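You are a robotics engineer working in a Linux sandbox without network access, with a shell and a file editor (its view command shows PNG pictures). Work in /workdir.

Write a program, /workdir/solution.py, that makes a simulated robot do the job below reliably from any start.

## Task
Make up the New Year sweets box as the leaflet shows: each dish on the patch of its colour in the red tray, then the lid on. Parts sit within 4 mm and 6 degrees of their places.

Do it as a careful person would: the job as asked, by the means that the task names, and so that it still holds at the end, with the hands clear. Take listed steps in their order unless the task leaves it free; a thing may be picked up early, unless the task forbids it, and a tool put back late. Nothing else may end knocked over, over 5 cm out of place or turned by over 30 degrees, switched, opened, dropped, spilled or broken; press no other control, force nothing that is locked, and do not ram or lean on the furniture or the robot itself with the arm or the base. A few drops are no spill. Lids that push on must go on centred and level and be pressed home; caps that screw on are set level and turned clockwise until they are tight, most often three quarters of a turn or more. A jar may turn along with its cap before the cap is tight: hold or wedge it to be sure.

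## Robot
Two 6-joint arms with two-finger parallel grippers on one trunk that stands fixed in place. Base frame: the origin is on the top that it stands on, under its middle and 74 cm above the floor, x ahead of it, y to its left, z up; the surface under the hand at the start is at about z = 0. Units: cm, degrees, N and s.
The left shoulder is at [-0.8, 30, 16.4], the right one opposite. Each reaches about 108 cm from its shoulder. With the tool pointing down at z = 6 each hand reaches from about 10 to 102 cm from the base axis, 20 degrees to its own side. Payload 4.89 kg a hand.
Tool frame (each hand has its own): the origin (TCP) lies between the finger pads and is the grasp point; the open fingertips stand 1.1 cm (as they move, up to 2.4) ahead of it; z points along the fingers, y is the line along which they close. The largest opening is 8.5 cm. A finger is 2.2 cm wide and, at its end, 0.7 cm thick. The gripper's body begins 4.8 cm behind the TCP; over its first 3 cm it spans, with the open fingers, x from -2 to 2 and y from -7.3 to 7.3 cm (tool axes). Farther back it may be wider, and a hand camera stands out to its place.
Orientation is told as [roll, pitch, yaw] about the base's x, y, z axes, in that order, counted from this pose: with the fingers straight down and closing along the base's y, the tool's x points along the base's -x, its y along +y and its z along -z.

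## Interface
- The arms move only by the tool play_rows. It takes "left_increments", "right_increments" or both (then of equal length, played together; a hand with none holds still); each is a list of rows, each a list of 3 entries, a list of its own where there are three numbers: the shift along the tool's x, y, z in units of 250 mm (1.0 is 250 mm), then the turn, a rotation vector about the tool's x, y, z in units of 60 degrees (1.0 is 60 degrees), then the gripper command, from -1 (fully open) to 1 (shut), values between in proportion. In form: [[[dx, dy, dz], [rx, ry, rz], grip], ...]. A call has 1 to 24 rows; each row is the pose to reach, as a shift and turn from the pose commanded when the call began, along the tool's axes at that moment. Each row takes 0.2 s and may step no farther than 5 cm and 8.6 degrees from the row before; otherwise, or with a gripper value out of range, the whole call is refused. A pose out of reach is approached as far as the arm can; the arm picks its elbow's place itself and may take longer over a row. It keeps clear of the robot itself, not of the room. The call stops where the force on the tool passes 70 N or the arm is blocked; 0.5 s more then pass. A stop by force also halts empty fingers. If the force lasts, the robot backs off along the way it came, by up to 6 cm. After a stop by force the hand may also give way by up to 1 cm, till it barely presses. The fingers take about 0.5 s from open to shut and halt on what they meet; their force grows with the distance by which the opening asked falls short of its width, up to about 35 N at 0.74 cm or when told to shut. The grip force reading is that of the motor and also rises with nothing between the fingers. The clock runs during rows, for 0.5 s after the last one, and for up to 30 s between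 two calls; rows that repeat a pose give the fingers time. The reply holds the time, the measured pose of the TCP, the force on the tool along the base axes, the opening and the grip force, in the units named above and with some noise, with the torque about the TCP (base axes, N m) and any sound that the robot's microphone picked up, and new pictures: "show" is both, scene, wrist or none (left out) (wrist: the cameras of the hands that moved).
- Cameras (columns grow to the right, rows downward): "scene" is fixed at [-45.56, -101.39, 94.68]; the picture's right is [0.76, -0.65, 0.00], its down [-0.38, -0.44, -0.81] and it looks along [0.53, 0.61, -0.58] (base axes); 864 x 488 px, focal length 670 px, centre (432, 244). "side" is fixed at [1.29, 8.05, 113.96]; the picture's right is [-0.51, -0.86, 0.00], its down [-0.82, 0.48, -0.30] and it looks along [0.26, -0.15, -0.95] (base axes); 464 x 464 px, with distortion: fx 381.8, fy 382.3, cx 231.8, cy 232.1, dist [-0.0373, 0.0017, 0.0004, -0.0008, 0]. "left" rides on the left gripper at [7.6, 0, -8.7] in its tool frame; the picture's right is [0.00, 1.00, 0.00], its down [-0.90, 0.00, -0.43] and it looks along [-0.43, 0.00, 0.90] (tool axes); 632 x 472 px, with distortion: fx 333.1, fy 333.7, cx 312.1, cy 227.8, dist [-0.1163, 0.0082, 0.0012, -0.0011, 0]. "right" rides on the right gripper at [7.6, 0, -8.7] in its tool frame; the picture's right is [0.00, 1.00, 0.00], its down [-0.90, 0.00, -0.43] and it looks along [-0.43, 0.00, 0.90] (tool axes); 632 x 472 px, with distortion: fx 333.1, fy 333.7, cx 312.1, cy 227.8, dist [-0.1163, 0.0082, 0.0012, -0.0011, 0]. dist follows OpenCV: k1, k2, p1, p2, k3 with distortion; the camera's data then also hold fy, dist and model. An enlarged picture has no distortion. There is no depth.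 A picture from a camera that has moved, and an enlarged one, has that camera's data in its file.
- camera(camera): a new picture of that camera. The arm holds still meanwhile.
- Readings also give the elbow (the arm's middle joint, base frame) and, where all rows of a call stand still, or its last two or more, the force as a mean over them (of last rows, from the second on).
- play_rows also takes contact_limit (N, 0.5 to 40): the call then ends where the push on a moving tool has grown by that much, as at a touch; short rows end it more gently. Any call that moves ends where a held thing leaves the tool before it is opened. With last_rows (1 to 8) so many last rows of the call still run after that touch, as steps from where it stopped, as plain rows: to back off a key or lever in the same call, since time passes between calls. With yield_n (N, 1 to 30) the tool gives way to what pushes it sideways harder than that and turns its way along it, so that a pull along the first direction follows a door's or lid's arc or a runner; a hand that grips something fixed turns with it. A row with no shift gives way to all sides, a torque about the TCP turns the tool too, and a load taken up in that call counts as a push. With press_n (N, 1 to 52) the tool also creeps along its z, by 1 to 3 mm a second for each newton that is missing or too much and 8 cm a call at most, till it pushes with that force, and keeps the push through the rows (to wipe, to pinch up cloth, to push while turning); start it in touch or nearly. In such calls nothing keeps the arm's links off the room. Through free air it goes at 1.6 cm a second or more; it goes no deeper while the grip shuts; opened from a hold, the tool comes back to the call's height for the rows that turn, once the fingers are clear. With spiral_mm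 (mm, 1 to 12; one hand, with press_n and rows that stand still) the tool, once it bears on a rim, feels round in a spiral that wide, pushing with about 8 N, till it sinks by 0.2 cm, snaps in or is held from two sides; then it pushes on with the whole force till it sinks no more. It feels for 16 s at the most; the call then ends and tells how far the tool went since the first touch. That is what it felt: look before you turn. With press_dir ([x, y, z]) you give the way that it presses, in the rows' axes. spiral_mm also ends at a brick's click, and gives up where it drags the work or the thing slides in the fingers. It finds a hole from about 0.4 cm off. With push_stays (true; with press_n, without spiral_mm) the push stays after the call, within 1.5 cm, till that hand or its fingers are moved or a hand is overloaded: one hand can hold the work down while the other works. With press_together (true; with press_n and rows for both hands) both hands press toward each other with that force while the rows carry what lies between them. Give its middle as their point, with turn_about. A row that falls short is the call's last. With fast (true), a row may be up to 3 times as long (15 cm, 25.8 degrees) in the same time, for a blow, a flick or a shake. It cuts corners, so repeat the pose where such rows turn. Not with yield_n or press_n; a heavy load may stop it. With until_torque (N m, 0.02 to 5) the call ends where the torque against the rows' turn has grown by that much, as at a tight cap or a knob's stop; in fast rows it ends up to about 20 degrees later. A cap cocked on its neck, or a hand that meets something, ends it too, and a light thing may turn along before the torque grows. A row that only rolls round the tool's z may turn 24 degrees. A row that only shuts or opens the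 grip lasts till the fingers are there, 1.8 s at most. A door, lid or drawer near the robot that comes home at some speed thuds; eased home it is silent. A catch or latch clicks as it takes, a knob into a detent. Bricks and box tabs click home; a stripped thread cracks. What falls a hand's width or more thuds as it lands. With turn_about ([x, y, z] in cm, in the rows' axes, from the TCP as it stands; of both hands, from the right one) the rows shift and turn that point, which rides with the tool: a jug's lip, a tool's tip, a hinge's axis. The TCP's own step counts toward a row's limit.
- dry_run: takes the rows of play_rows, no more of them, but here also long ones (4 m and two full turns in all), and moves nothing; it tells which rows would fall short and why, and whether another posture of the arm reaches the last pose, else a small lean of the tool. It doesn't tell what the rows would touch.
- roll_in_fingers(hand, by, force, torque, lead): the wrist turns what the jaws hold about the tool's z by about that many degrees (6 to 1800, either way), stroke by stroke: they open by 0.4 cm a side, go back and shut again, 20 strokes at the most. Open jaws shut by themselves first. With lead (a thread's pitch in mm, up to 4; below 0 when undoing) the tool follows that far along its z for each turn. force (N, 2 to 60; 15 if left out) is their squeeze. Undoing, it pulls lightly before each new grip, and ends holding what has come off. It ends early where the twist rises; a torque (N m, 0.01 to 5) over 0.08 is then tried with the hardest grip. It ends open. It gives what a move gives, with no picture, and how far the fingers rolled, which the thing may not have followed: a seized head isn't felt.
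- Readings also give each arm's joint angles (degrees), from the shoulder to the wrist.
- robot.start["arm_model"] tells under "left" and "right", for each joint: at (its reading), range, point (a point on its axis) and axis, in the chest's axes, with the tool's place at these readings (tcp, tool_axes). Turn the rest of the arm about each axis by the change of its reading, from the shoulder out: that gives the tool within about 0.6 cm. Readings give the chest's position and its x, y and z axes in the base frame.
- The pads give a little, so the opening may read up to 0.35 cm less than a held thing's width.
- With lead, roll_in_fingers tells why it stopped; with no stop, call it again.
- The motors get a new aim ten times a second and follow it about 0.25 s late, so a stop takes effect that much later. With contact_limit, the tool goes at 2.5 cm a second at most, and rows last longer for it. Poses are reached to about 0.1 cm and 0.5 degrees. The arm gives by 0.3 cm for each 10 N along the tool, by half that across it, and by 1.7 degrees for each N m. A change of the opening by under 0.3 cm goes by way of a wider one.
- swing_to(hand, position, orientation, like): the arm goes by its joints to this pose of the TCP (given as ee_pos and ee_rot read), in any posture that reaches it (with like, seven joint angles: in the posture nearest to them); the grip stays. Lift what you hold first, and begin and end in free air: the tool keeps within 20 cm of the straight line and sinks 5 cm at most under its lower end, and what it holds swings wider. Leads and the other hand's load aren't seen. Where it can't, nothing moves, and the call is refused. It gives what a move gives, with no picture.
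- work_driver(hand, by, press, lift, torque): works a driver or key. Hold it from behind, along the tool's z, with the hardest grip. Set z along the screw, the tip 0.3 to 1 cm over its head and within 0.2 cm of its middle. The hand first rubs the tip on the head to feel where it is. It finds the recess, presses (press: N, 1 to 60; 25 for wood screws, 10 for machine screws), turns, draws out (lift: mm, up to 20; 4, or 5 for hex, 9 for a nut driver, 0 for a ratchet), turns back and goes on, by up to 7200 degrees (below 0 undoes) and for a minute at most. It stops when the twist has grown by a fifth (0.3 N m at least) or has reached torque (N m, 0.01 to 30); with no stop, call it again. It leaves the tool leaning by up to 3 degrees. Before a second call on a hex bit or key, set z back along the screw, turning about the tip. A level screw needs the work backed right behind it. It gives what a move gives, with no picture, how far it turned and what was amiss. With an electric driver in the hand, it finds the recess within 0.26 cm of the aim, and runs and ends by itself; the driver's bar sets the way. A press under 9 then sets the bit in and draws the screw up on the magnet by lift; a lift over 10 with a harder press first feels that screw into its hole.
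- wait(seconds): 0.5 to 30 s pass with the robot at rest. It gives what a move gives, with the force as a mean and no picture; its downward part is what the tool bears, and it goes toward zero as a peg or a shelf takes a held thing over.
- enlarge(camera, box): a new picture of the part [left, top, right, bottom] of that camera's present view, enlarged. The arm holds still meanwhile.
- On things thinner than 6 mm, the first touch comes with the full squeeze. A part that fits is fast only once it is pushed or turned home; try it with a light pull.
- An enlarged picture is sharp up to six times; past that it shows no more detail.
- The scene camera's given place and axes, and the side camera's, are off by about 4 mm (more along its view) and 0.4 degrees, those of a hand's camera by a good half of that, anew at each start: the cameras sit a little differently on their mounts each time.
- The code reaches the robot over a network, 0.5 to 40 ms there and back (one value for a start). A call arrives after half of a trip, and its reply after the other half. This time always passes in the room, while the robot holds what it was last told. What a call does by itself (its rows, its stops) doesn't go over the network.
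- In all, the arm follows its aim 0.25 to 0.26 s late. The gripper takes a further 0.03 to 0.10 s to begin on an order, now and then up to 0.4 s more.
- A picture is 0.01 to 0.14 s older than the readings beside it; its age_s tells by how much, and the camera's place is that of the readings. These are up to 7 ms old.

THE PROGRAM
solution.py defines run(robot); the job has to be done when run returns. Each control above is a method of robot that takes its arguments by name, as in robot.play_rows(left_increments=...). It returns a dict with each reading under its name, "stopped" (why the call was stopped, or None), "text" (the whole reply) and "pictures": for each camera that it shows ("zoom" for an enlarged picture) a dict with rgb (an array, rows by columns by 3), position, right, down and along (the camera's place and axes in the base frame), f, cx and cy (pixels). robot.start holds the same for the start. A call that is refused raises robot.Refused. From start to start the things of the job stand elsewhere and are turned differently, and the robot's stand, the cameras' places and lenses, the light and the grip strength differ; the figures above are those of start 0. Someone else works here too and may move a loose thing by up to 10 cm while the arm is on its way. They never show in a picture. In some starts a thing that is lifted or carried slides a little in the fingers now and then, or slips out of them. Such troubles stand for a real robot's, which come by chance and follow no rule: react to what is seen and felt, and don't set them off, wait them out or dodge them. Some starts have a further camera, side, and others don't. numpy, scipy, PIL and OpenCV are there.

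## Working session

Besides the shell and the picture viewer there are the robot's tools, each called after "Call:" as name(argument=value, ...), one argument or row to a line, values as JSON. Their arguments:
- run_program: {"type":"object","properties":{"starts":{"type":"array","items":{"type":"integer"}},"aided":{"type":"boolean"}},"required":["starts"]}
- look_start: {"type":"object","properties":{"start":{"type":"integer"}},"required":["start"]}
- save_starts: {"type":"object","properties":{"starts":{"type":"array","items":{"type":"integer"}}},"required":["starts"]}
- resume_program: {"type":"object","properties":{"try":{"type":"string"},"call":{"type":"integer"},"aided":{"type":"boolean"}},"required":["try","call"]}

Start 0 reads:
time_s: 0.0
left_ee_pos: [47.36, 3.07, 29.73]
left_ee_rot: [0.0, 0.0, 0.1]
left_contact_force: [0.6, 0.6, -0.5]
left_moment: [-0.04, -0.01, 0.01]
left_finger_gap: 8.51
left_grip_force: 0.0
left_joint angles: [29.6, 8.5, 0.0, 88.2, 96.6, 90.0, 29.6]
left_elbow: [10.86, 38.23, 58.2]
right_ee_pos: [54.3, -54.46, 26.73]
right_ee_rot: [0.0, -0.1, 0.0]
right_contact_force: [0.0, -0.7, 0.5]
right_moment: [0.03, -0.01, 0.01]
right_finger_gap: 8.51
right_grip_force: 0.0
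right_joint angles: [-30.1, -0.5, 0.0, 102.3, 101.8, 90.0, -30.1]
right_elbow: [6.1, -41.13, 59.21]
chest position: [0.01, -0.0, 16.39]
chest axes: [[1.0, 0.0004, 0.0], [-0.0004, 1.0, 0.0], [0.0, 0.0, 1.0]]
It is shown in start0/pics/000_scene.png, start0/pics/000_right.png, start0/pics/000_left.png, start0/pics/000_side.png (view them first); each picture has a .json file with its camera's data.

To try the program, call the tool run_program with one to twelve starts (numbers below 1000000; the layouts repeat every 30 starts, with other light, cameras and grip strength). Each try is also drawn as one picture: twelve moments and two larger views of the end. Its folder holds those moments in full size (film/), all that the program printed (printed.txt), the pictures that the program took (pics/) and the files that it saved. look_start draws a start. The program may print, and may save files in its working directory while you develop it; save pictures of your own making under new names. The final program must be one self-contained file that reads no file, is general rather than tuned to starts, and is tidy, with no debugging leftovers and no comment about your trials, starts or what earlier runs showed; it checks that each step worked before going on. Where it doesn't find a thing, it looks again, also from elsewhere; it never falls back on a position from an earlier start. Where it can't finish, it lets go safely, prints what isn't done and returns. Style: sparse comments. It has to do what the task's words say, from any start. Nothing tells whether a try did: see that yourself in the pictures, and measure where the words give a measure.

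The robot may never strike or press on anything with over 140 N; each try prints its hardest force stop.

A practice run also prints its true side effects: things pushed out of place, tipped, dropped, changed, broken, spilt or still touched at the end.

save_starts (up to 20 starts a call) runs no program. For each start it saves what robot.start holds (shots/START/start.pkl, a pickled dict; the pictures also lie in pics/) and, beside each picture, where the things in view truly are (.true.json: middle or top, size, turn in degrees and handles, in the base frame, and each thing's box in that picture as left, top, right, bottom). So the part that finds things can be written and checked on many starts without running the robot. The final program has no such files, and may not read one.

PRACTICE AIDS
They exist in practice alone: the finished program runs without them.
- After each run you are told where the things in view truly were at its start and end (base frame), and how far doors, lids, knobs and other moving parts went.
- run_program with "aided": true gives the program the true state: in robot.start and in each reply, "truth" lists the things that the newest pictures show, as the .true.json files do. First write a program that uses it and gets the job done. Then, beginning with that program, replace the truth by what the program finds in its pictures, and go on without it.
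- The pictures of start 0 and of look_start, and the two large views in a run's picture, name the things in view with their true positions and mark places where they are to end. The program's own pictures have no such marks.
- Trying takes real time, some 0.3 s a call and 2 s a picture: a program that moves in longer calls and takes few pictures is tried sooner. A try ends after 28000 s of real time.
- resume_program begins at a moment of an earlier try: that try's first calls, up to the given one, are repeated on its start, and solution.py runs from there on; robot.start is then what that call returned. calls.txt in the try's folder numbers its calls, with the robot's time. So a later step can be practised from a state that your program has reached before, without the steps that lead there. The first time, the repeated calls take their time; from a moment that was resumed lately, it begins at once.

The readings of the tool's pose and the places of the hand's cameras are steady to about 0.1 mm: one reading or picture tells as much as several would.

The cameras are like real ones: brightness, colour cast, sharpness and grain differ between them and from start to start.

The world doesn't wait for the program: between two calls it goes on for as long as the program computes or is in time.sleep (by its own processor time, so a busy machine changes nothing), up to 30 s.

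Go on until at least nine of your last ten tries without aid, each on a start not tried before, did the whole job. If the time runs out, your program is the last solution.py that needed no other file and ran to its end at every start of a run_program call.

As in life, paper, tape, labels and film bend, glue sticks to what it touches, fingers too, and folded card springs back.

```bash
cd /workdir; ls -laR . | head -50; cat start0/pics/*.json; nproc; python3 -c "import cv2, scipy, numpy; print(cv2.__version__, scipy.__version__, numpy.__version__)"
```

```text
.:
total 16
drwxr-xr-x  4 agent agent 4096 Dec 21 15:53 .
drwxr-xr-x 22 root  root  4096 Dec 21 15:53 ..
drwxr-xr-x  2 agent agent 4096 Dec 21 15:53 pics
drwxr-xr-x  3 agent agent 4096 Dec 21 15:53 start0

./pics:
total 8
drwxr-xr-x 2 agent agent 4096 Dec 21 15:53 .
drwxr-xr-x 4 agent agent 4096 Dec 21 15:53 ..

./start0:
total 12
drwxr-xr-x 3 agent agent 4096 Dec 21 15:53 .
drwxr-xr-x 4 agent agent 4096 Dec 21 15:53 ..
drwxr-xr-x 2 agent agent 4096 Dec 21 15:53 pics

./start0/pics:
total 1520
drwxr-xr-x 2 agent agent   4096 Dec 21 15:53 .
drwxr-xr-x 3 agent agent   4096 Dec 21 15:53 ..
-rw-r--r-- 1 agent agent    269 Jan  1  1970 000_left.json
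-rw-r--r-- 1 agent agent 375329 Jan  1  1970 000_left.png
-rw-r--r-- 1 agent agent    272 Jan  1  1970 000_right.json
-rw-r--r-- 1 agent agent 322197 Jan  1  1970 000_right.png
-rw-r--r-- 1 agent agent    197 Jan  1  1970 000_scene.json
-rw-r--r-- 1 agent agent 524554 Jan  1  1970 000_scene.png
-rw-r--r-- 1 agent agent    270 Jan  1  1970 000_side.json
-rw-r--r-- 1 agent agent 300140 Jan  1  1970 000_side.png
{"position": [39.83, 3.06, 38.4], "right": [-0.0011, 1.0, -0.0003], "down": [0.9023, 0.0011, 0.4309], "along": [0.4309, 0.0002, -0.9023], "f": 333.1, "cx": 312.1, "cy": 227.8, "fy": 333.7, "dist": [-0.1163, 0.0082, 0.0012, -0.0011, 0], "model": "radial", "age_s": 0.09}{"position": [46.7, -54.41, 35.46], "right": [-0.0007, 1.0, -0.0002], "down": [0.9021, 0.0007, 0.4315], "along": [0.4315, 0.0001, -0.9021], "f": 333.1, "cx": 312.1, "cy": 227.8, "fy": 333.7, "dist": [-0.1163, 0.0082, 0.0012, -0.0011, 0], "model": "radial", "age_s": 0.083}{"position": [-45.56, -101.39, 94.68], "right": [0.7563, -0.6542, 0.0], "down": [-0.3826, -0.4423, -0.8112], "along": [0.5307, 0.6135, -0.5848], "f": 670.4, "cx": 432.0, "cy": 244.0, "age_s": 0.08}{"position": [1.29, 8.05, 113.96], "right": [-0.5081, -0.8613, 0.0], "down": [-0.8216, 0.4847, -0.3], "along": [0.2584, -0.1524, -0.954], "f": 381.8, "cx": 231.8, "cy": 232.1, "fy": 382.3, "dist": [-0.0373, 0.0017, 0.0004, -0.0008, 0], "model": "radial", "age_s": 0.084}2
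4.12.0 1.16.1 2.3.5
```

View /workdir/start0/pics/000_scene.png

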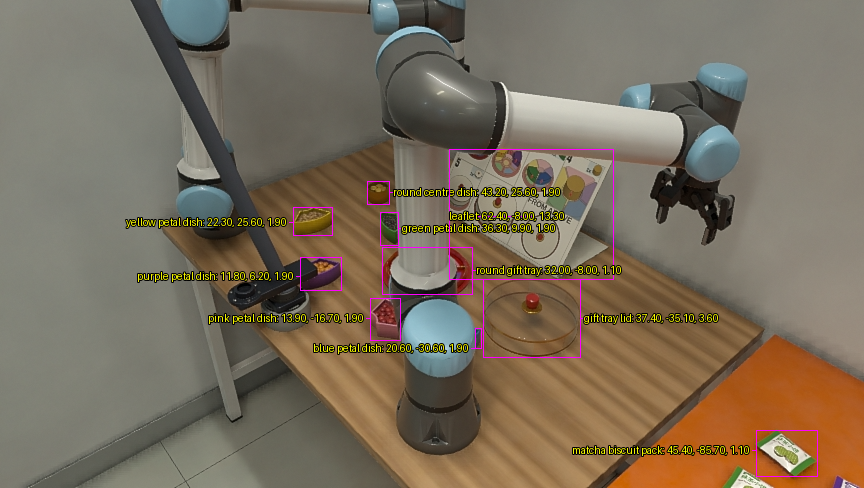

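View /workdir/start0/pics/000_right.png

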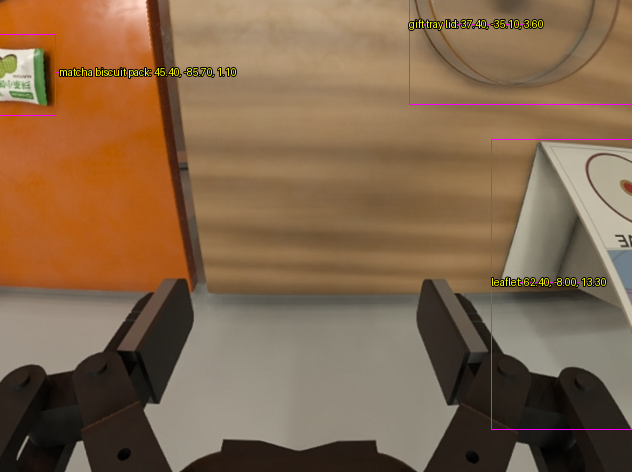

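View /workdir/start0/pics/000_left.png

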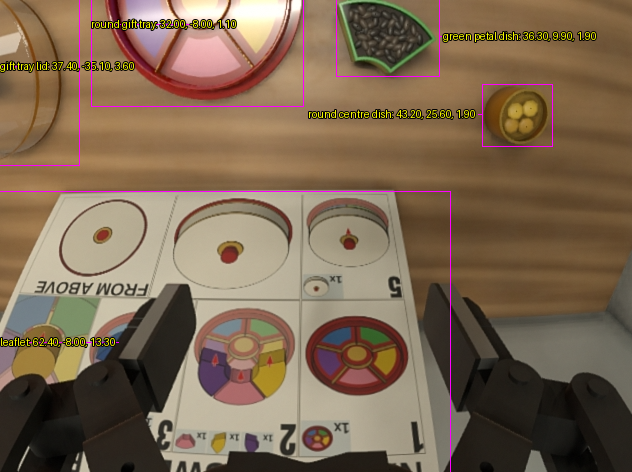

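View /workdir/start0/pics/000_side.png

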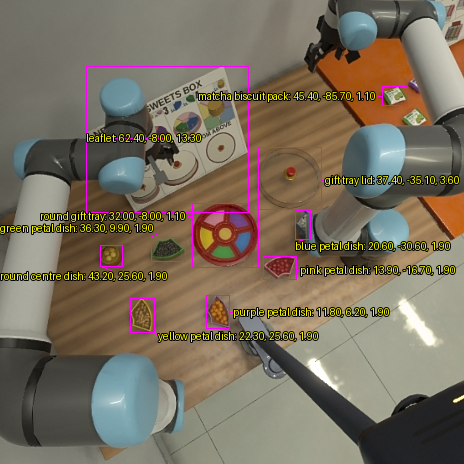

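Call:
save_starts(
  starts=[0,1,2,3,4,5,6,7,8,9,10,11,12,13,14],
)

```text
shots/0: start.pkl, pics/000_scene.true.json, pics/000_right.true.json, pics/000_left.true.json, pics/000_side.true.json
shots/1: start.pkl, pics/000_scene.true.json, pics/000_right.true.json, pics/000_left.true.json, pics/000_side.true.json
shots/2: start.pkl, pics/000_scene.true.json, pics/000_right.true.json, pics/000_left.true.json, pics/000_side.true.json
shots/3: start.pkl, pics/000_scene.true.json, pics/000_right.true.json, pics/000_left.true.json, pics/000_side.true.json
shots/4: start.pkl, pics/000_scene.true.json, pics/000_right.true.json, pics/000_left.true.json, pics/000_side.true.json
shots/5: start.pkl, pics/000_scene.true.json, pics/000_right.true.json, pics/000_left.true.json, pics/000_side.true.json
shots/6: start.pkl, pics/000_scene.true.json, pics/000_right.true.json, pics/000_left.true.json, pics/000_side.true.json
shots/7: start.pkl, pics/000_scene.true.json, pics/000_right.true.json, pics/000_left.true.json, pics/000_side.true.json
shots/8: start.pkl, pics/000_scene.true.json, pics/000_right.true.json, pics/000_left.true.json, pics/000_side.true.json
shots/9: start.pkl, pics/000_scene.true.json, pics/000_right.true.json, pics/000_left.true.json, pics/000_side.true.json
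shots/10: start.pkl, pics/000_scene.true.json, pics/000_right.true.json, pics/000_left.true.json, pics/000_side.true.json
shots/11: start.pkl, pics/000_scene.true.json, pics/000_right.true.json, pics/000_left.true.json, pics/000_side.true.json
shots/12: start.pkl, pics/000_scene.true.json, pics/000_right.true.json, pics/000_left.true.json, pics/000_side.true.json
shots/13: start.pkl, pics/000_scene.true.json, pics/000_right.true.json, pics/000_left.true.json, pics/000_side.true.json
shots/14: start.pkl, pics/000_scene.true.json, pics/000_right.true.json, pics/000_left.true.json, pics/000_side.true.json
```

Call:
look_start(
  start=1,
)

```text
time_s: 0.0
left_ee_pos: [60.57, 24.5, 33.32]
left_ee_rot: [0.0, 0.0, 0.0]
left_contact_force: [0.6, 0.3, 1.4]
left_moment: [0.03, -0.01, 0.0]
left_finger_gap: 8.5
left_grip_force: 0.1
left_joint angles: [4.2, 8.8, 0.0, 82.5, 91.3, 90.0, 4.3]
left_elbow: [12.55, 40.91, 58.05]
right_ee_pos: [61.53, -28.38, 33.38]
right_ee_rot: [0.0, 0.0, 0.0]
right_contact_force: [0.9, -0.1, 0.1]
right_moment: [-0.02, -0.01, 0.0]
right_finger_gap: 8.55
right_grip_force: 0.1
right_joint angles: [0.2, 8.7, 0.0, 82.6, 91.2, 90.0, 0.2]
right_elbow: [12.38, -41.33, 58.46]
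chest position: [-0.0, -0.01, 16.41]
chest axes: [[1.0, 0.0, 0.0], [0.0, 1.0, 0.0], [0.0, 0.0, 1.0]]
pictures: runs/002_start1/pics/000_scene.png, runs/002_start1/pics/000_right.png, runs/002_start1/pics/000_left.png, runs/002_start1/pics/000_side.png
```

```bash
cd /workdir; cat shots/0/pics/000_side.true.json; echo; cat shots/0/pics/000_scene.true.json; echo; python3 -c "
import pickle
d=pickle.load(open('shots/0/start.pkl','rb'))
for k,v in d.items():
    if k!='pictures': print(k, v)
print(d['pictures'].keys(), d['pictures']['left'].keys())
"; ls shots/*/pics | head -30
```

```text
{"time_s": 0.0, "things": [{"name": "pink petal dish", "centre": [13.9, -16.7, 1.9], "size": [5.9, 9.9, 3.8], "yaw": -17.0, "tilt": 0, "foot_top_z": [0.0, 3.8], "box": [263, 256, 296, 279]}, {"name": "yellow petal dish", "centre": [22.3, 25.6, 1.9], "size": [5.9, 9.9, 3.8], "yaw": -102.0, "tilt": 0, "foot_top_z": [0.0, 3.8], "box": [130, 298, 154, 332]}, {"name": "green petal dish", "centre": [36.3, 9.9, 1.9], "size": [5.9, 9.9, 3.8], "yaw": 163.0, "tilt": 0, "foot_top_z": [0.0, 3.8], "box": [151, 237, 185, 261]}, {"name": "blue petal dish", "centre": [20.6, -30.6, 1.9], "size": [5.9, 9.9, 3.8], "yaw": -98.0, "tilt": 0, "foot_top_z": [0.0, 3.8], "box": [295, 210, 310, 239]}, {"name": "purple petal dish", "centre": [11.8, 6.2, 1.9], "size": [5.9, 9.9, 3.8], "yaw": -99.0, "tilt": 0, "foot_top_z": [0.0, 3.8], "box": [206, 295, 229, 328]}, {"name": "round centre dish", "centre": [43.2, 25.6, 1.9], "size": [5.8, 5.8, 3.8], "yaw": 164.0, "tilt": 0, "foot_top_z": [0.0, 3.8], "box": [100, 245, 122, 266]}, {"name": "gift tray lid", "centre": [37.4, -35.1, 3.6], "size": [19.6, 19.6, 7.2], "yaw": 0.0, "tilt": 0, "foot_top_z": [0.0, 7.2], "box": [258, 147, 321, 209]}, {"name": "leaflet", "centre": [62.4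, -8.0, 13.3], "size": [42.0, 19.3, 26.5], "yaw": -90.0, "tilt": 0, "foot_top_z": [0.0, 26.5], "box": [86, 66, 248, 212]}, {"name": "round gift tray", "centre": [32.0, -8.0, 1.1], "size": [20.6, 20.6, 2.2], "yaw": -90.0, "tilt": 0, "foot_top_z": [0.0, 2.2], "box": [192, 203, 258, 267]}, {"name": "matcha biscuit pack", "centre": [45.4, -85.7, 1.1], "size": [7.6, 5.8, 2.1], "yaw": -99.0, "tilt": 0, "foot_top_z": [0.0, 2.1], "box": [382, 86, 407, 105]}]}
{"time_s": 0.0, "things": [{"name": "pink petal dish", "centre": [13.9, -16.7, 1.9], "size": [5.9, 9.9, 3.8], "yaw": -17.0, "tilt": 0, "foot_top_z": [0.0, 3.8], "box": [370, 298, 400, 340]}, {"name": "yellow petal dish", "centre": [22.3, 25.6, 1.9], "size": [5.9, 9.9, 3.8], "yaw": -102.0, "tilt": 0, "foot_top_z": [0.0, 3.8], "box": [293, 207, 332, 235]}, {"name": "green petal dish", "centre": [36.3, 9.9, 1.9], "size": [5.9, 9.9, 3.8], "yaw": 163.0, "tilt": 0, "foot_top_z": [0.0, 3.8], "box": [380, 212, 398, 245]}, {"name": "blue petal dish", "centre": [20.6, -30.6, 1.9], "size": [5.9, 9.9, 3.8], "yaw": -98.0, "tilt": 0, "foot_top_z": [0.0, 3.8], "box": [475, 328, 481, 348]}, {"name": "purple petal dish", "centre": [11.8, 6.2, 1.9], "size": [5.9, 9.9, 3.8], "yaw": -99.0, "tilt": 0, "foot_top_z": [0.0, 3.8], "box": [300, 257, 341, 290]}, {"name": "round centre dish", "centre": [43.2, 25.6, 1.9], "size": [5.8, 5.8, 3.8], "yaw": 164.0, "tilt": 0, "foot_top_z": [0.0, 3.8], "box": [367, 181, 389, 204]}, {"name": "gift tray lid", "centre": [37.4, -35.1, 3.6], "size": [19.6, 19.6, 7.2], "yaw": 0.0, "tilt": 0, "foot_top_z": [0.0, 7.2], "box": [483, 279, 580, 357]}, {"name": "leaflet", "centre": [62.4, -8.0, 13.3], "size": [42.0, 19.3, 26.5], "yaw": -90.0, "tilt": 0, "foot_top_z": [0.0, 26.5], "box": [449, 149, 613, 279]}, {"name": "round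 gift tray", "centre": [32.0, -8.0, 1.1], "size": [20.6, 20.6, 2.2], "yaw": -90.0, "tilt": 0, "foot_top_z": [0.0, 2.2], "box": [382, 247, 472, 294]}, {"name": "matcha biscuit pack", "centre": [45.4, -85.7, 1.1], "size": [7.6, 5.8, 2.1], "yaw": -99.0, "tilt": 0, "foot_top_z": [0.0, 2.1], "box": [756, 430, 817, 476]}]}
stopped None
text time_s: 0.0
left_ee_pos: [47.36, 3.07, 29.73]
left_ee_rot: [0.0, 0.0, 0.1]
left_contact_force: [0.6, 0.6, -0.5]
left_moment: [-0.04, -0.01, 0.01]
left_finger_gap: 8.51
left_grip_force: 0.0
left_joint angles: [29.6, 8.5, 0.0, 88.2, 96.6, 90.0, 29.6]
left_elbow: [10.86, 38.23, 58.2]
right_ee_pos: [54.3, -54.46, 26.73]
right_ee_rot: [0.0, -0.1, 0.0]
right_contact_force: [0.0, -0.7, 0.5]
right_moment: [0.03, -0.01, 0.01]
right_finger_gap: 8.51
right_grip_force: 0.0
right_joint angles: [-30.1, -0.5, 0.0, 102.3, 101.8, 90.0, -30.1]
right_elbow: [6.1, -41.13, 59.21]
chest position: [0.01, -0.0, 16.39]
chest axes: [[1.0, 0.0004, 0.0], [-0.0004, 1.0, 0.0], [0.0, 0.0, 1.0]]
time_s 0.0
left_ee_pos [47.36, 3.07, 29.73]
left_ee_rot [0.0, 0.0, 0.1]
left_contact_force [0.6, 0.6, -0.5]
left_moment [-0.04, -0.01, 0.01]
left_finger_gap 8.51
left_grip_force 0.0
left_joint angles [29.6, 8.5, 0.0, 88.2, 96.6, 90.0, 29.6]
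left_elbow [10.86, 38.23, 58.2]
right_ee_pos [54.3, -54.46, 26.73]
right_ee_rot [0.0, -0.1, 0.0]
right_contact_force [0.0, -0.7, 0.5]
right_moment [0.03, -0.01, 0.01]
right_finger_gap 8.51
right_grip_force 0.0
right_joint angles [-30.1, -0.5, 0.0, 102.3, 101.8, 90.0, -30.1]
right_elbow [6.1, -41.13, 59.21]
chest position [0.01, -0.0, 16.39]
chest axes [[1.0, 0.0004, 0.0], [-0.0004, 1.0, 0.0], [0.0, 0.0, 1.0]]
arm_model {'left': {'at': [29.6, 8.46, 0.0, 88.15, 96.64, 89.99, 29.63], 'range': [[-170.0, 170.0], [-95.0, 112.0], [0.0, 0.0], [2.0, 164.0], [-66.0, 273.0], [-170.0, 170.0], [-175.0, 175.0]], 'point': [[6.0, 42.0, 0.0], [-0.82, 30.0, 0.0], [-0.82, 30.0, 0.0], [11.09, 38.3, 42.04], [44.94, 19.07, 37.53], [38.67, 8.03, 37.53], [47.37, 3.08, 27.54]], 'axis': [[0.0, 0.0, -1.0], [0.494, 0.8695, 0.0], [0.0, 0.0, 0.0], [0.494, 0.8695, 0.0], [-0.494, -0.8695, 0.0], [0.8695, -0.494, 0.0005], [-0.0004, 0.0004, 1.0]], 'slides': [False, False, False, False, False, False, False], 'tcp': [47.38, 3.08, 13.33], 'tool_axes': [[-1.0, -0.0005, -0.0004], [-0.0005, 1.0, -0.0004], [0.0004, -0.0004, -1.0]]}, 'right': {'at': [-30.1, -0.49, 0.0, 102.26, 101.83, 89.98, -30.11], 'range': [[-170.0, 170.0], [-95.0, 112.0], [0.0, 0.0], [2.0, 164.0], [-66.0, 273.0], [-170.0, 170.0], [-175.0, 175.0]], 'point': [[6.0, -42.0, 0.0], [12.92, -30.06, 0.0], [12.92, -30.06, 0.0], [6.04, -41.21, 42.5], [39.23, -60.46, 34.5], [45.6, -49.47, 34.5], [54.27, -54.49, 24.51]], 'axis': [[0.0, 0.0, 1.0], [0.5016, 0.8651, 0.0], [0.0, 0.0, 0.0], [0.5016, 0.8651, 0.0], [-0.5016, -0.8651, 0.0], [-0.8651, 0.5016, -0.001], [0.0011, -0.0001, -1.0]], 'slides': [False, False, False, False, False, False, False], 'tcp': [54.28, -54.49, 10.31], 'tool_axes': [[-1.0, -0.0001, -0.0011], [-0.0001, 1.0, -0.0001], [0.0011, -0.0001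, -1.0]]}}
dict_keys(['scene', 'right', 'left', 'side']) dict_keys(['position', 'right', 'down', 'along', 'f', 'cx', 'cy', 'fy', 'dist', 'model', 'age_s', 'rgb'])
shots/0/pics:
000_left.json
000_left.png
000_left.true.json
000_right.json
000_right.png
000_right.true.json
000_scene.json
000_scene.png
000_scene.true.json
000_side.json
000_side.png
000_side.true.json

shots/1/pics:
000_left.json
000_left.png
000_left.true.json
000_right.json
000_right.png
000_right.true.json
000_scene.json
000_scene.png
000_scene.true.json
000_side.json
000_side.png
000_side.true.json

shots/10/pics:
000_left.json
```

View /workdir/runs/002_start1/pics/000_scene.png

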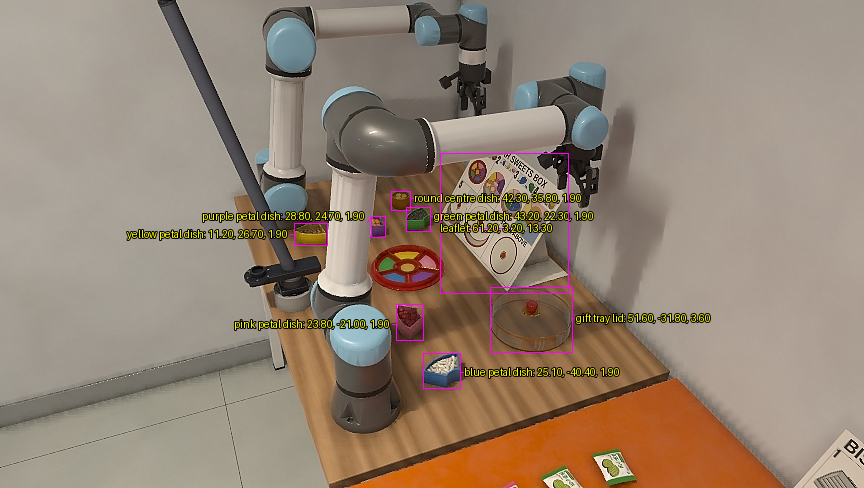

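View /workdir/runs/002_start1/pics/000_side.png

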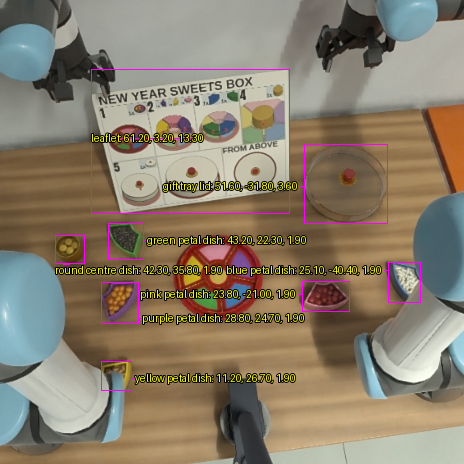

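Call:
save_starts(
  starts=[15,16,17,18,19,20,21,22,23,24,25,26,27,28,29],
)

```text
shots/15: start.pkl, pics/000_scene.true.json, pics/000_right.true.json, pics/000_left.true.json, pics/000_side.true.json
shots/16: start.pkl, pics/000_scene.true.json, pics/000_right.true.json, pics/000_left.true.json, pics/000_side.true.json
shots/17: start.pkl, pics/000_scene.true.json, pics/000_right.true.json, pics/000_left.true.json, pics/000_side.true.json
shots/18: start.pkl, pics/000_scene.true.json, pics/000_right.true.json, pics/000_left.true.json, pics/000_side.true.json
shots/19: start.pkl, pics/000_scene.true.json, pics/000_right.true.json, pics/000_left.true.json, pics/000_side.true.json
shots/20: start.pkl, pics/000_scene.true.json, pics/000_right.true.json, pics/000_left.true.json, pics/000_side.true.json
shots/21: start.pkl, pics/000_scene.true.json, pics/000_right.true.json, pics/000_left.true.json, pics/000_side.true.json
shots/22: start.pkl, pics/000_scene.true.json, pics/000_right.true.json, pics/000_left.true.json, pics/000_side.true.json
shots/23: start.pkl, pics/000_scene.true.json, pics/000_right.true.json, pics/000_left.true.json, pics/000_side.true.json
shots/24: start.pkl, pics/000_scene.true.json, pics/000_right.true.json, pics/000_left.true.json, pics/000_side.true.json
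shots/25: start.pkl, pics/000_scene.true.json, pics/000_right.true.json, pics/000_left.true.json, pics/000_side.true.json
shots/26: start.pkl, pics/000_scene.true.json, pics/000_right.true.json, pics/000_left.true.json, pics/000_side.true.json
shots/27: start.pkl, pics/000_scene.true.json, pics/000_right.true.json, pics/000_left.true.json, pics/000_side.true.json
shots/28: start.pkl, pics/000_scene.true.json, pics/000_right.true.json, pics/000_left.true.json, pics/000_side.true.json
shots/29: start.pkl, pics/000_scene.true.json, pics/000_right.true.json, pics/000_left.true.json, pics/000_side.true.json
```

```bash
cd /workdir; cat > lay.py <<'E'
import pickle,json,glob,os
for s in range(30):
    if not os.path.exists(f'shots/{s}'): continue
    d=pickle.load(open(f'shots/{s}/start.pkl','rb'))
    th={}
    for f in glob.glob(f'shots/{s}/pics/*.true.json'):
        for t in json.load(open(f))['things']: th[t['name']]=t
    print(s, list(d['pictures']), d['left_ee_pos'], d['left_ee_rot'], d['right_ee_pos'], d['right_ee_rot'], d['chest position'], d['arm_model']['left']['point'][0], d['arm_model']['right']['point'][0])
    for n,t in sorted(th.items()): print('    ',n,t['centre'],t['size'],t['yaw'],t['tilt'])
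E
python3 lay.py | head -200
```

```text
0 ['scene', 'right', 'left', 'side'] [47.36, 3.07, 29.73] [0.0, 0.0, 0.1] [54.3, -54.46, 26.73] [0.0, -0.1, 0.0] [0.01, -0.0, 16.39] [6.0, 42.0, 0.0] [6.0, -42.0, 0.0]
     blue petal dish [20.6, -30.6, 1.9] [5.9, 9.9, 3.8] -98.0 0
     gift tray lid [37.4, -35.1, 3.6] [19.6, 19.6, 7.2] 0.0 0
     green petal dish [36.3, 9.9, 1.9] [5.9, 9.9, 3.8] 163.0 0
     leaflet [62.4, -8.0, 13.3] [42.0, 19.3, 26.5] -90.0 0
     matcha biscuit pack [45.4, -85.7, 1.1] [7.6, 5.8, 2.1] -99.0 0
     pink petal dish [13.9, -16.7, 1.9] [5.9, 9.9, 3.8] -17.0 0
     purple petal dish [11.8, 6.2, 1.9] [5.9, 9.9, 3.8] -99.0 0
     round centre dish [43.2, 25.6, 1.9] [5.8, 5.8, 3.8] 164.0 0
     round gift tray [32.0, -8.0, 1.1] [20.6, 20.6, 2.2] -90.0 0
     yellow petal dish [22.3, 25.6, 1.9] [5.9, 9.9, 3.8] -102.0 0
1 ['scene', 'right', 'left', 'side'] [60.57, 24.5, 33.32] [0.0, 0.0, 0.0] [61.53, -28.38, 33.38] [0.0, 0.0, 0.0] [-0.0, -0.01, 16.41] [6.0, 42.0, 0.0] [6.0, -42.0, 0.0]
     blue petal dish [25.1, -40.4, 1.9] [5.9, 9.9, 3.8] 104.0 0
     gift tray lid [51.6, -31.8, 3.6] [19.6, 19.6, 7.2] 92.0 0
     green petal dish [43.2, 22.3, 1.9] [5.9, 9.9, 3.8] 125.0 0
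     leaflet [61.2, 3.2, 13.3] [42.0, 19.3, 26.5] -88.0 0
     pink petal dish [23.8, -21.0, 1.9] [5.9, 9.9, 3.8] 178.0 0
     purple petal dish [28.8, 24.7, 1.9] [5.9, 9.9, 3.8] -130.0 0
     round centre dish [42.3, 35.8, 1.9] [5.8, 5.8, 3.8] 126.0 0
     yellow petal dish [11.2, 26.7, 1.9] [5.9, 9.9, 3.8] -122.0 0
2 ['scene', 'right', 'left', 'side'] [55.46, 29.92, 27.75] [0.0, 0.0, 0.0] [51.74, -21.76, 34.4] [0.0, 0.0, 0.0] [-0.0, 0.01, 16.4] [6.0, 42.0, 0.0] [6.0, -42.0, 0.0]
     blue petal dish [23.7, -27.9, 1.9] [5.9, 9.9, 3.8] -95.0 0
     gift tray lid [40.9, -30.7, 3.6] [19.6, 19.6, 7.2] -90.0 0
     green petal dish [37.4, 30.1, 1.9] [5.9, 9.9, 3.8] 74.0 0
     leaflet [62.4, -3.0, 13.3] [42.0, 19.3, 26.5] -90.0 0
     pink petal dish [10.2, -13.2, 1.9] [5.9, 9.9, 3.8] 135.0 0
     purple petal dish [31.8, 20.8, 1.9] [5.9, 9.9, 3.8] 98.0 0
     round centre dish [7.6, 13.5, 1.9] [5.8, 5.8, 3.8] 74.0 0
     round gift tray [32.0, -3.0, 1.1] [20.6, 20.6, 2.2] -90.0 0
     yellow petal dish [20.0, 34.6, 1.9] [5.9, 9.9, 3.8] -70.0 0
3 ['scene', 'right', 'left', 'side'] [58.44, 26.2, 24.47] [0.0, 0.0, 0.0] [51.96, -21.18, 26.6] [0.0, 0.0, 0.0] [-0.01, -0.0, 16.41] [6.0, 42.0, 0.0] [6.0, -42.0, 0.0]
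     blue petal dish [19.4, -27.6, 1.9] [5.9, 9.9, 3.8] -101.0 0
     gift tray lid [42.5, -24.0, 3.6] [19.6, 19.6, 7.2] -90.0 0
     green petal dish [41.7, 22.6, 1.9] [5.9, 9.9, 3.8] 83.0 0
     leaflet [62.4, 2.0, 13.3] [42.0, 19.3, 26.5] -90.0 0
     pink petal dish [26.8, -16.4, 1.9] [5.9, 9.9, 3.8] -170.0 0
     purple petal dish [24.3, 22.8, 1.9] [5.9, 9.9, 3.8] -101.0 0
     round centre dish [56.1, 30.9, 1.9] [5.8, 5.8, 3.8] -161.0 0
     round gift tray [32.0, 2.0, 1.1] [20.6, 20.6, 2.2] -90.0 0
     yellow petal dish [22.7, 32.5, 1.9] [5.9, 9.9, 3.8] -99.0 0
4 ['scene', 'right', 'left', 'side'] [50.74, 23.94, 32.2] [0.0, 0.0, 0.0] [63.28, -25.45, 24.31] [0.0, 0.0, 0.0] [-0.01, -0.01, 16.42] [6.0, 42.0, 0.0] [6.0, -42.0, 0.0]
     blue petal dish [29.5, -23.9, 1.9] [5.9, 9.9, 3.8] -111.0 0
     gift tray lid [49.8, -26.1, 3.6] [19.6, 19.6, 7.2] 5.0 0
     green petal dish [36.7, 26.6, 1.9] [5.9, 9.9, 3.8] -125.0 0
     leaflet [59.6, 8.6, 13.3] [42.0, 19.3, 26.5] -85.0 0
     pink petal dish [10.0, -21.8, 1.9] [5.9, 9.9, 3.8] -11.0 0
     purple petal dish [17.5, 26.7, 1.9] [5.9, 9.9, 3.8] -49.0 0
     round centre dish [46.6, 38.0, 1.9] [5.8, 5.8, 3.8] 4.0 0
     round gift tray [32.0, 7.0, 1.1] [20.6, 20.6, 2.2] -90.0 0
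     yellow petal dish [35.1, 47.0, 1.9] [5.9, 9.9, 3.8] 85.0 0
5 ['scene', 'right', 'left', 'side'] [53.94, 15.5, 27.72] [0.0, 0.0, 0.1] [59.54, -34.3, 30.25] [0.0, 0.0, 0.0] [-0.0, 0.0, 16.4] [6.0, 42.0, 0.0] [6.0, -42.0, 0.0]
     blue petal dish [18.6, -28.8, 1.9] [5.9, 9.9, 3.8] 55.0 0
     gift tray lid [40.7, -25.2, 3.6] [19.6, 19.6, 7.2] -98.0 0
     green petal dish [42.6, 20.6, 1.9] [5.9, 9.9, 3.8] -30.0 0
     leaflet [62.4, 2.0, 13.3] [42.0, 19.3, 26.5] -90.0 0
     pink petal dish [16.3, -16.5, 1.9] [5.9, 9.9, 3.8] -130.0 0
     purple petal dish [13.5, 10.6, 1.9] [5.9, 9.9, 3.8] 34.0 0
     round centre dish [39.7, 39.2, 1.9] [5.8, 5.8, 3.8] -71.0 0
     round gift tray [32.0, 2.0, 1.1] [20.6, 20.6, 2.2] -90.0 0
     yellow petal dish [21.1, 37.3, 1.9] [5.9, 9.9, 3.8] 130.0 0
6 ['scene', 'right', 'left', 'side'] [19.5, 65.9, 25.44] [0.0, 0.1, 0.0] [55.76, -5.96, 30.12] [0.1, 0.0, 0.0] [-0.0, 0.0, 16.41] [6.0, 42.0, 0.0] [6.0, -42.0, 0.0]
     blue petal dish [24.1, -24.6, 1.9] [5.9, 9.9, 3.8] 178.0 0
     gift tray lid [44.4, -18.5, 3.6] [19.6, 19.6, 7.2] -86.0 0
     green petal dish [36.2, 29.7, 1.9] [5.9, 9.9, 3.8] -160.0 0
     leaflet [57.2, 18.1, 13.3] [42.0, 19.3, 26.5] -87.0 0
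     pink petal dish [11.2, 1.8, 1.9] [5.9, 9.9, 3.8] -37.0 0
     purple petal dish [18.0, 29.5, 1.9] [5.9, 9.9, 3.8] -4.0 0
     round centre dish [39.2, 54.6, 1.9] [5.8, 5.8, 3.8] 47.0 0
     round gift tray [32.0, 12.0, 1.1] [20.6, 20.6, 2.2] -90.0 0
     yellow petal dish [23.7, 49.1, 1.9] [5.9, 9.9, 3.8] -156.0 0
7 ['scene', 'right', 'left', 'side'] [56.58, 40.67, 33.47] [0.0, 0.0, 0.0] [55.09, -10.69, 24.77] [0.0, 0.0, 0.0] [0.0, 0.01, 16.39] [6.0, 42.0, 0.0] [6.0, -42.0, 0.0]
     blue petal dish [23.6, -33.3, 1.9] [5.9, 9.9, 3.8] 103.0 0
     gift tray lid [50.5, -33.6, 3.6] [19.6, 19.6, 7.2] -61.0 0
     green petal dish [40.3, 27.0, 1.9] [5.9, 9.9, 3.8] 20.0 0
     leaflet [60.1, 6.2, 13.3] [42.0, 19.3, 26.5] -91.0 0
     pink petal dish [22.0, -18.8, 1.9] [5.9, 9.9, 3.8] -78.0 0
     purple petal dish [21.2, 47.2, 1.9] [5.9, 9.9, 3.8] 71.0 0
     round centre dish [50.9, 34.0, 1.9] [5.8, 5.8, 3.8] 65.0 0
     round gift tray [32.0, 2.0, 1.1] [20.6, 20.6, 2.2] -90.0 0
     yellow petal dish [23.1, 27.4, 1.9] [5.9, 9.9, 3.8] -23.0 0
8 ['scene', 'right', 'left', 'side'] [54.55, 13.16, 25.33] [0.0, 0.0, 0.0] [37.96, -67.38, 35.68] [0.0, 0.0, 0.0] [-0.01, -0.0, 16.4] [6.0, 42.0, 0.0] [6.0, -42.0, 0.0]
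     blue petal dish [19.9, -42.9, 1.9] [5.9, 9.9, 3.8] -172.0 0
     gift tray lid [41.9, -31.7, 3.6] [19.6, 19.6, 7.2] -88.0 0
     green petal dish [37.9, 11.5, 1.9] [5.9, 9.9, 3.8] -104.0 0
     leaflet [62.4, -8.0, 13.3] [42.0, 19.3, 26.5] -90.0 0
     matcha biscuit pack [45.3, -85.8, 1.1] [7.6, 5.8, 2.1] -99.0 0
     pink petal dish [12.5, -25.1, 1.9] [5.9, 9.9, 3.8] -16.0 0
     purple petal dish [48.5, 22.6, 1.9] [5.9, 9.9, 3.8] -44.0 0
     round centre dish [32.7, 36.9, 1.9] [5.8, 5.8, 3.8] -136.0 0
     round gift tray [32.0, -8.0, 1.1] [20.6, 20.6, 2.2] -90.0 0
     strawberry biscuit pack [23.6, -85.6, 1.1] [7.6, 5.8, 2.1] -79.0 0
     yellow petal dish [23.5, 22.1, 1.9] [5.9, 9.9, 3.8] 155.0 0
9 ['scene', 'right', 'left', 'side'] [65.02, 24.22, 28.73] [0.0, 0.0, 0.0] [51.35, -22.55, 33.94] [0.0, 0.0, 0.0] [-0.02, -0.01, 16.4] [6.0, 42.0, 0.0] [6.0, -42.0, 0.0]
     blue petal dish [21.8, -35.2, 1.9] [5.9, 9.9, 3.8] 129.0 0
     gift tray lid [51.9, -32.3, 3.6] [19.6, 19.6, 7.2] -90.0 0
     green petal dish [56.4, 34.0, 1.9] [5.9, 9.9, 3.8] 124.0 0
     leaflet [60.7, 2.4, 13.3] [42.0, 19.3, 26.5] -89.0 0
     pink petal dish [29.2, -21.9, 1.9] [5.9, 9.9, 3.8] 78.0 0
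     purple petal dish [29.0, 20.7, 1.9] [5.9, 9.9, 3.8] 150.0 0
     round centre dish [42.1, 41.8, 1.9] [5.8, 5.8, 3.8] -32.0 0
     yellow petal dish [4.8, 17.8, 1.9] [5.9, 9.9, 3.8] -76.0 0
10 ['scene', 'right', 'left', 'side'] [64.44, 14.8, 24.6] [0.0, 0.0, 0.0] [51.32, -28.21, 24.58] [0.0, 0.0, 0.0] [-0.01, -0.01, 16.39] [6.0, 42.0, 0.0] [6.0, -42.0, 0.0]
     blue petal dish [29.6, -47.8, 1.9] [5.9, 9.9, 3.8] 34.0 0
     gift tray lid [56.2, -40.3, 3.6] [19.6, 19.6, 7.2] 12.0 0
     green petal dish [26.8, 12.0, 1.9] [5.9, 9.9, 3.8] 115.0 0
     leaflet [57.6, -5.4, 13.3] [42.0, 19.3, 26.5] -85.0 0
     pink petal dish [10.3, -13.1, 1.9] [5.9, 9.9, 3.8] -80.0 0
     purple petal dish [13.6, 29.1, 1.9] [5.9, 9.9, 3.8] -150.0 0
     round centre dish [49.5, 23.2, 1.9] [5.8, 5.8, 3.8] -8.0 0
     round gift tray [32.0, -8.0, 1.1] [20.6, 20.6, 2.2] -90.0 0
     yellow petal dish [36.3, 27.3, 1.9] [5.9, 9.9, 3.8] -140.0 0
11 ['scene', 'right', 'left', 'side'] [20.11, 63.47, 32.94] [0.0, 0.1, 0.0] [47.36, -3.52, 29.16] [0.0, 0.0, 0.0] [-0.0, -0.01, 16.42] [6.0, 42.0, 0.0] [6.0, -42.0, 0.0]
     blue petal dish [15.0, -28.7, 1.9] [5.9, 9.9, 3.8] -56.0 0
     gift tray lid [46.2, -19.6, 3.6] [19.6, 19.6, 7.2] 1.0 0
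     green petal dish [43.1, 31.1, 1.9] [5.9, 9.9, 3.8] 18.0 0
     leaflet [60.4, 14.8, 13.3] [42.0, 19.3, 26.5] -93.0 0
     pink petal dish [24.4, -8.1, 1.9] [5.9, 9.9, 3.8] 30.0 0
     purple petal dish [6.2, 24.8, 1.9] [5.9, 9.9, 3.8] -173.0 0
     round centre dish [55.5, 50.1, 1.9] [5.8, 5.8, 3.8] 147.0 0
     round gift tray [32.0, 12.0, 1.1] [20.6, 20.6, 2.2] -90.0 0
     yellow petal dish [35.4, 47.9, 1.9] [5.9, 9.9, 3.8] -2.0 0
12 ['scene', 'right', 'left', 'side'] [63.61, 43.07, 33.33] [0.0, 0.0, 0.0] [55.06, -10.86, 30.47] [0.1, -0.1, 0.0] [0.01, 0.0, 16.41] [6.0, 42.0, 0.0] [6.0, -42.0, 0.0]
     blue petal dish [12.1, -24.5, 1.9] [5.9, 9.9, 3.8] 112.0 0
     gift tray lid [41.8, -16.5, 3.6] [19.6, 19.6, 7.2] -91.0 0
     green petal dish [41.0, 31.1, 1.9] [5.9, 9.9, 3.8] -158.0 0
     leaflet [62.4, 12.0, 13.3] [42.0, 19.3, 26.5] -90.0 0
     pink petal dish [18.3, -7.2, 1.9] [5.9, 9.9, 3.8] 42.0 0
     purple petal dish [14.8, 12.0, 1.9] [5.9, 9.9, 3.8] -14.0 0
     round centre dish [28.9, 30.6, 1.9] [5.8, 5.8, 3.8] -101.0 0
     round gift tray [32.0, 12.0, 1.1] [20.6, 20.6, 2.2] -90.0 0
     yellow petal dish [37.4, 49.9, 1.9] [5.9, 9.9, 3.8] -83.0 0
13 ['scene', 'right', 'left', 'side'] [62.61, 38.93, 30.75] [0.0, 0.0, 0.0] [52.72, -19.15, 30.82] [0.0, 0.0, 0.0] [0.0, 0.02, 16.41] [6.0, 42.0, 0.0] [6.0, -42.0, 0.0]
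     blue petal dish [22.2, -33.6, 1.9] [5.9, 9.9, 3.8] -110.0 0
     gift tray lid [40.8, -22.8, 3.6] [19.6, 19.6, 7.2] -84.0 0
     green petal dish [47.6, 37.2, 1.9] [5.9, 9.9, 3.8] -44.0 0
     leaflet [62.4, 2.0, 13.3] [42.0, 19.3, 26.5] -90.0 0
     pink petal dish [19.4, -15.2, 1.9] [5.9, 9.9, 3.8] 112.0 0
     purple petal dish [9.2, 14.3, 1.9] [5.9, 9.9, 3.8] 21.0 0
     round centre dish [45.1, 22.9, 1.9] [5.8, 5.8, 3.8] 179.0 0
     round gift tray [32.0, 2.0, 1.1] [20.6, 20.6, 2.2] -90.0 0
     yellow petal dish [19.9, 35.7, 1.9] [5.9, 9.9, 3.8] 3.0 0
14 ['scene', 'right', 'left', 'side'] [52.67, 33.24, 33.2] [0.0, 0.0, 0.0] [53.86, -15.69, 27.83] [0.0, 0.0, 0.0] [0.01, 0.0, 16.39] [6.0, 42.0, 0.0] [6.0, -42.0, 0.0]
     blue petal dish [20.6, -30.6, 1.9] [5.9, 9.9, 3.8] 80.0 0
     gift tray lid [42.5, -19.0, 3.6] [19.6, 19.6, 7.2] -90.0 0
     green petal dish [42.8, 23.4, 1.9] [5.9, 9.9, 3.8] -70.0 0
     leaflet [62.4, 7.0, 13.3] [42.0, 19.3, 26.5] -90.0 0
     pink petal dish [19.0, -13.0, 1.9] [5.9, 9.9, 3.8] -40.0 0
     purple petal dish [7.7, 21.5, 1.9] [5.9, 9.9, 3.8] 153.0 0
     round centre dish [41.4, 38.9, 1.9] [5.8, 5.8, 3.8] -28.0 0
     round gift tray [32.0, 7.0, 1.1] [20.6, 20.6, 2.2] -90.0 0
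     yellow petal dish [30.5, 37.2, 1.9] [5.9, 9.9, 3.8] -22.0 0
15 ['scene', 'right', 'left', 'side'] [50.37, 35.89, 30.9] [0.0, 0.0, 0.0] [47.49, -0.64, 34.02] [0.0, 0.0, 0.0] [0.02, 0.02, 16.39] [6.0, 42.0, 0.0] [6.0, -42.0, 0.0]
     blue petal dish [20.3, -27.0, 1.9] [5.9, 9.9, 3.8] 43.0 0
     gift tray lid [39.8, -17.7, 3.6] [19.6, 19.6, 7.2] -78.0 0
     green petal dish [35.7, 30.9, 1.9] [5.9, 9.9, 3.8] -166.0 0
     leaflet [62.4, 12.0, 13.3] [42.0, 19.3, 26.5] -90.0 0
     pink petal dish [12.6, -3.8, 1.9] [5.9, 9.9, 3.8] -163.0 0
     purple petal dish [8.5, 17.6, 1.9] [5.9, 9.9, 3.8] 105.0 0
     round centre dish [39.8, 46.6, 1.9] [5.8, 5.8, 3.8] -86.0 0
     round gift tray [32.0, 12.0, 1.1] [20.6, 20.6, 2.2] -90.0 0
     yellow petal dish [28.5, 45.5, 1.9] [5.9, 9.9, 3.8] -124.0 0
16 ['scene', 'right', 'left', 'side'] [52.18, 20.63, 24.69] [0.0, 0.0, 0.0] [53.76, -16.04, 33.2] [0.0, 0.0, 0.0] [0.01, 0.01, 16.41] [6.0, 42.0, 0.0] [6.0, -42.0, 0.0]
     blue petal dish [21.8, -28.4, 1.9] [5.9, 9.9, 3.8] 164.0 0
     gift tray lid [37.5, -24.0, 3.6] [19.6, 19.6, 7.2] -90.0 0
     green petal dish [39.6, 20.6, 1.9] [5.9, 9.9, 3.8] 143.0 0
     leaflet [57.4, 2.0, 13.3] [42.0, 19.3, 26.5] -90.0 0
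     pink petal dish [9.4, -16.8, 1.9] [5.9, 9.9, 3.8] 40.0 0
     purple petal dish [22.2, 21.6, 1.9] [5.9, 9.9, 3.8] -38.0 0
     round centre dish [47.5, 32.6, 1.9] [5.8, 5.8, 3.8] 14.0 0
     round gift tray [27.0, 2.0, 1.1] [20.6, 20.6, 2.2] -90.0 0
     yellow petal dish [8.1, 22.5, 1.9] [5.9, 9.9, 3.8] -21.0 0
17 ['scene', 'right', 'left', 'side'] [62.05, 42.22, 31.63] [0.0, 0.0, 0.0] [56.76, -21.36, 27.27] [0.0, 0.0, 0.0] [-0.02, -0.01, 16.39] [6.0, 42.0, 0.0] [6.0, -42.0, 0.0]
     blue petal dish [16.9, -21.9, 1.9] [5.9, 9.9, 3.8] 144.0 0
     gift tray lid [47.3, -23.3, 3.6] [19.6, 19.6, 7.2] 15.0 0
     green petal dish [39.3, 31.0, 1.9] [5.9, 9.9, 3.8] -142.0 0
     leaflet [58.5, 22.7, 13.3] [42.0, 19.3, 26.5] -84.0 0
     pink petal dish [16.9, -8.0, 1.9] [5.9, 9.9, 3.8] -93.0 0
     purple petal dish [13.2, 9.3, 1.9] [5.9, 9.9, 3.8] -9.0 0
     round centre dish [26.5, 29.0, 1.9] [5.8, 5.8, 3.8] 153.0 0
     yellow petal dish [24.6, 51.4, 1.9] [5.9, 9.9, 3.8] 65.0 0
18 ['scene', 'right', 'left', 'side'] [65.28, 38.82, 27.65] [0.0, 0.0, 0.0] [53.03, -18.32, 23.62] [0.0, 0.0, 0.0] [-0.01, -0.01, 16.38] [6.0, 42.0, 0.0] [6.0, -42.0, 0.0]
     blue petal dish [17.0, -22.9, 1.9] [5.9, 9.9, 3.8] 16.0 0
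     gift tray lid [40.6, -29.3, 3.6] [19.6, 19.6, 7.2] -84.0 0
     green petal dish [32.2, 24.1, 1.9] [5.9, 9.9, 3.8] -132.0 0
     leaflet [62.4, 2.0, 13.3] [42.0, 19.3, 26.5] -90.0 0
     pink petal dish [12.1, -10.4, 1.9] [5.9, 9.9, 3.8] -72.0 0
     purple petal dish [16.7, 21.5, 1.9] [5.9, 9.9, 3.8] -115.0 0
     round centre dish [60.4, 34.6, 1.9] [5.8, 5.8, 3.8] -149.0 0
     round gift tray [32.0, 2.0, 1.1] [20.6, 20.6, 2.2] -90.0 0
     yellow petal dish [21.6, 35.7, 1.9] [5.9, 9.9, 3.8] 91.0 0
19 ['scene', 'right', 'left', 'side'] [48.63, 36.19, 33.68] [0.0, 0.0, 0.0] [55.32, -9.2, 29.3] [0.1, -0.1, 0.0] [0.01, -0.02, 16.42] [6.0, 42.0, 0.0] [6.0, -42.0, 0.0]
     blue petal dish [15.1, -21.0, 1.9] [5.9, 9.9, 3.8] 94.0 0
     gift tray lid [35.3, -23.6, 3.6] [19.6, 19.6, 7.2] -88.0 0
     green petal dish [40.2, 26.7, 1.9] [5.9, 9.9, 3.8] -118.0 0
     leaflet [57.4, 7.0, 13.3] [42.0, 19.3, 26.5] -90.0 0
     pink petal dish [-0.4, -13.4, 1.9] [5.9, 9.9, 3.8] 86.0 0
     purple petal dish [2.4, 19.9, 1.9] [5.9, 9.9, 3.8] -157.0 0
     round centre dish [18.7, 27.6, 1.9] [5.8, 5.8, 3.8] 132.0 0
     round gift tray [27.0, 7.0, 1.1] [20.6, 20.6, 2.2] -90.0 0
     yellow petal dish [22.6, 45.3, 1.9] [5.9, 9.9, 3.8] -139.0 0
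```

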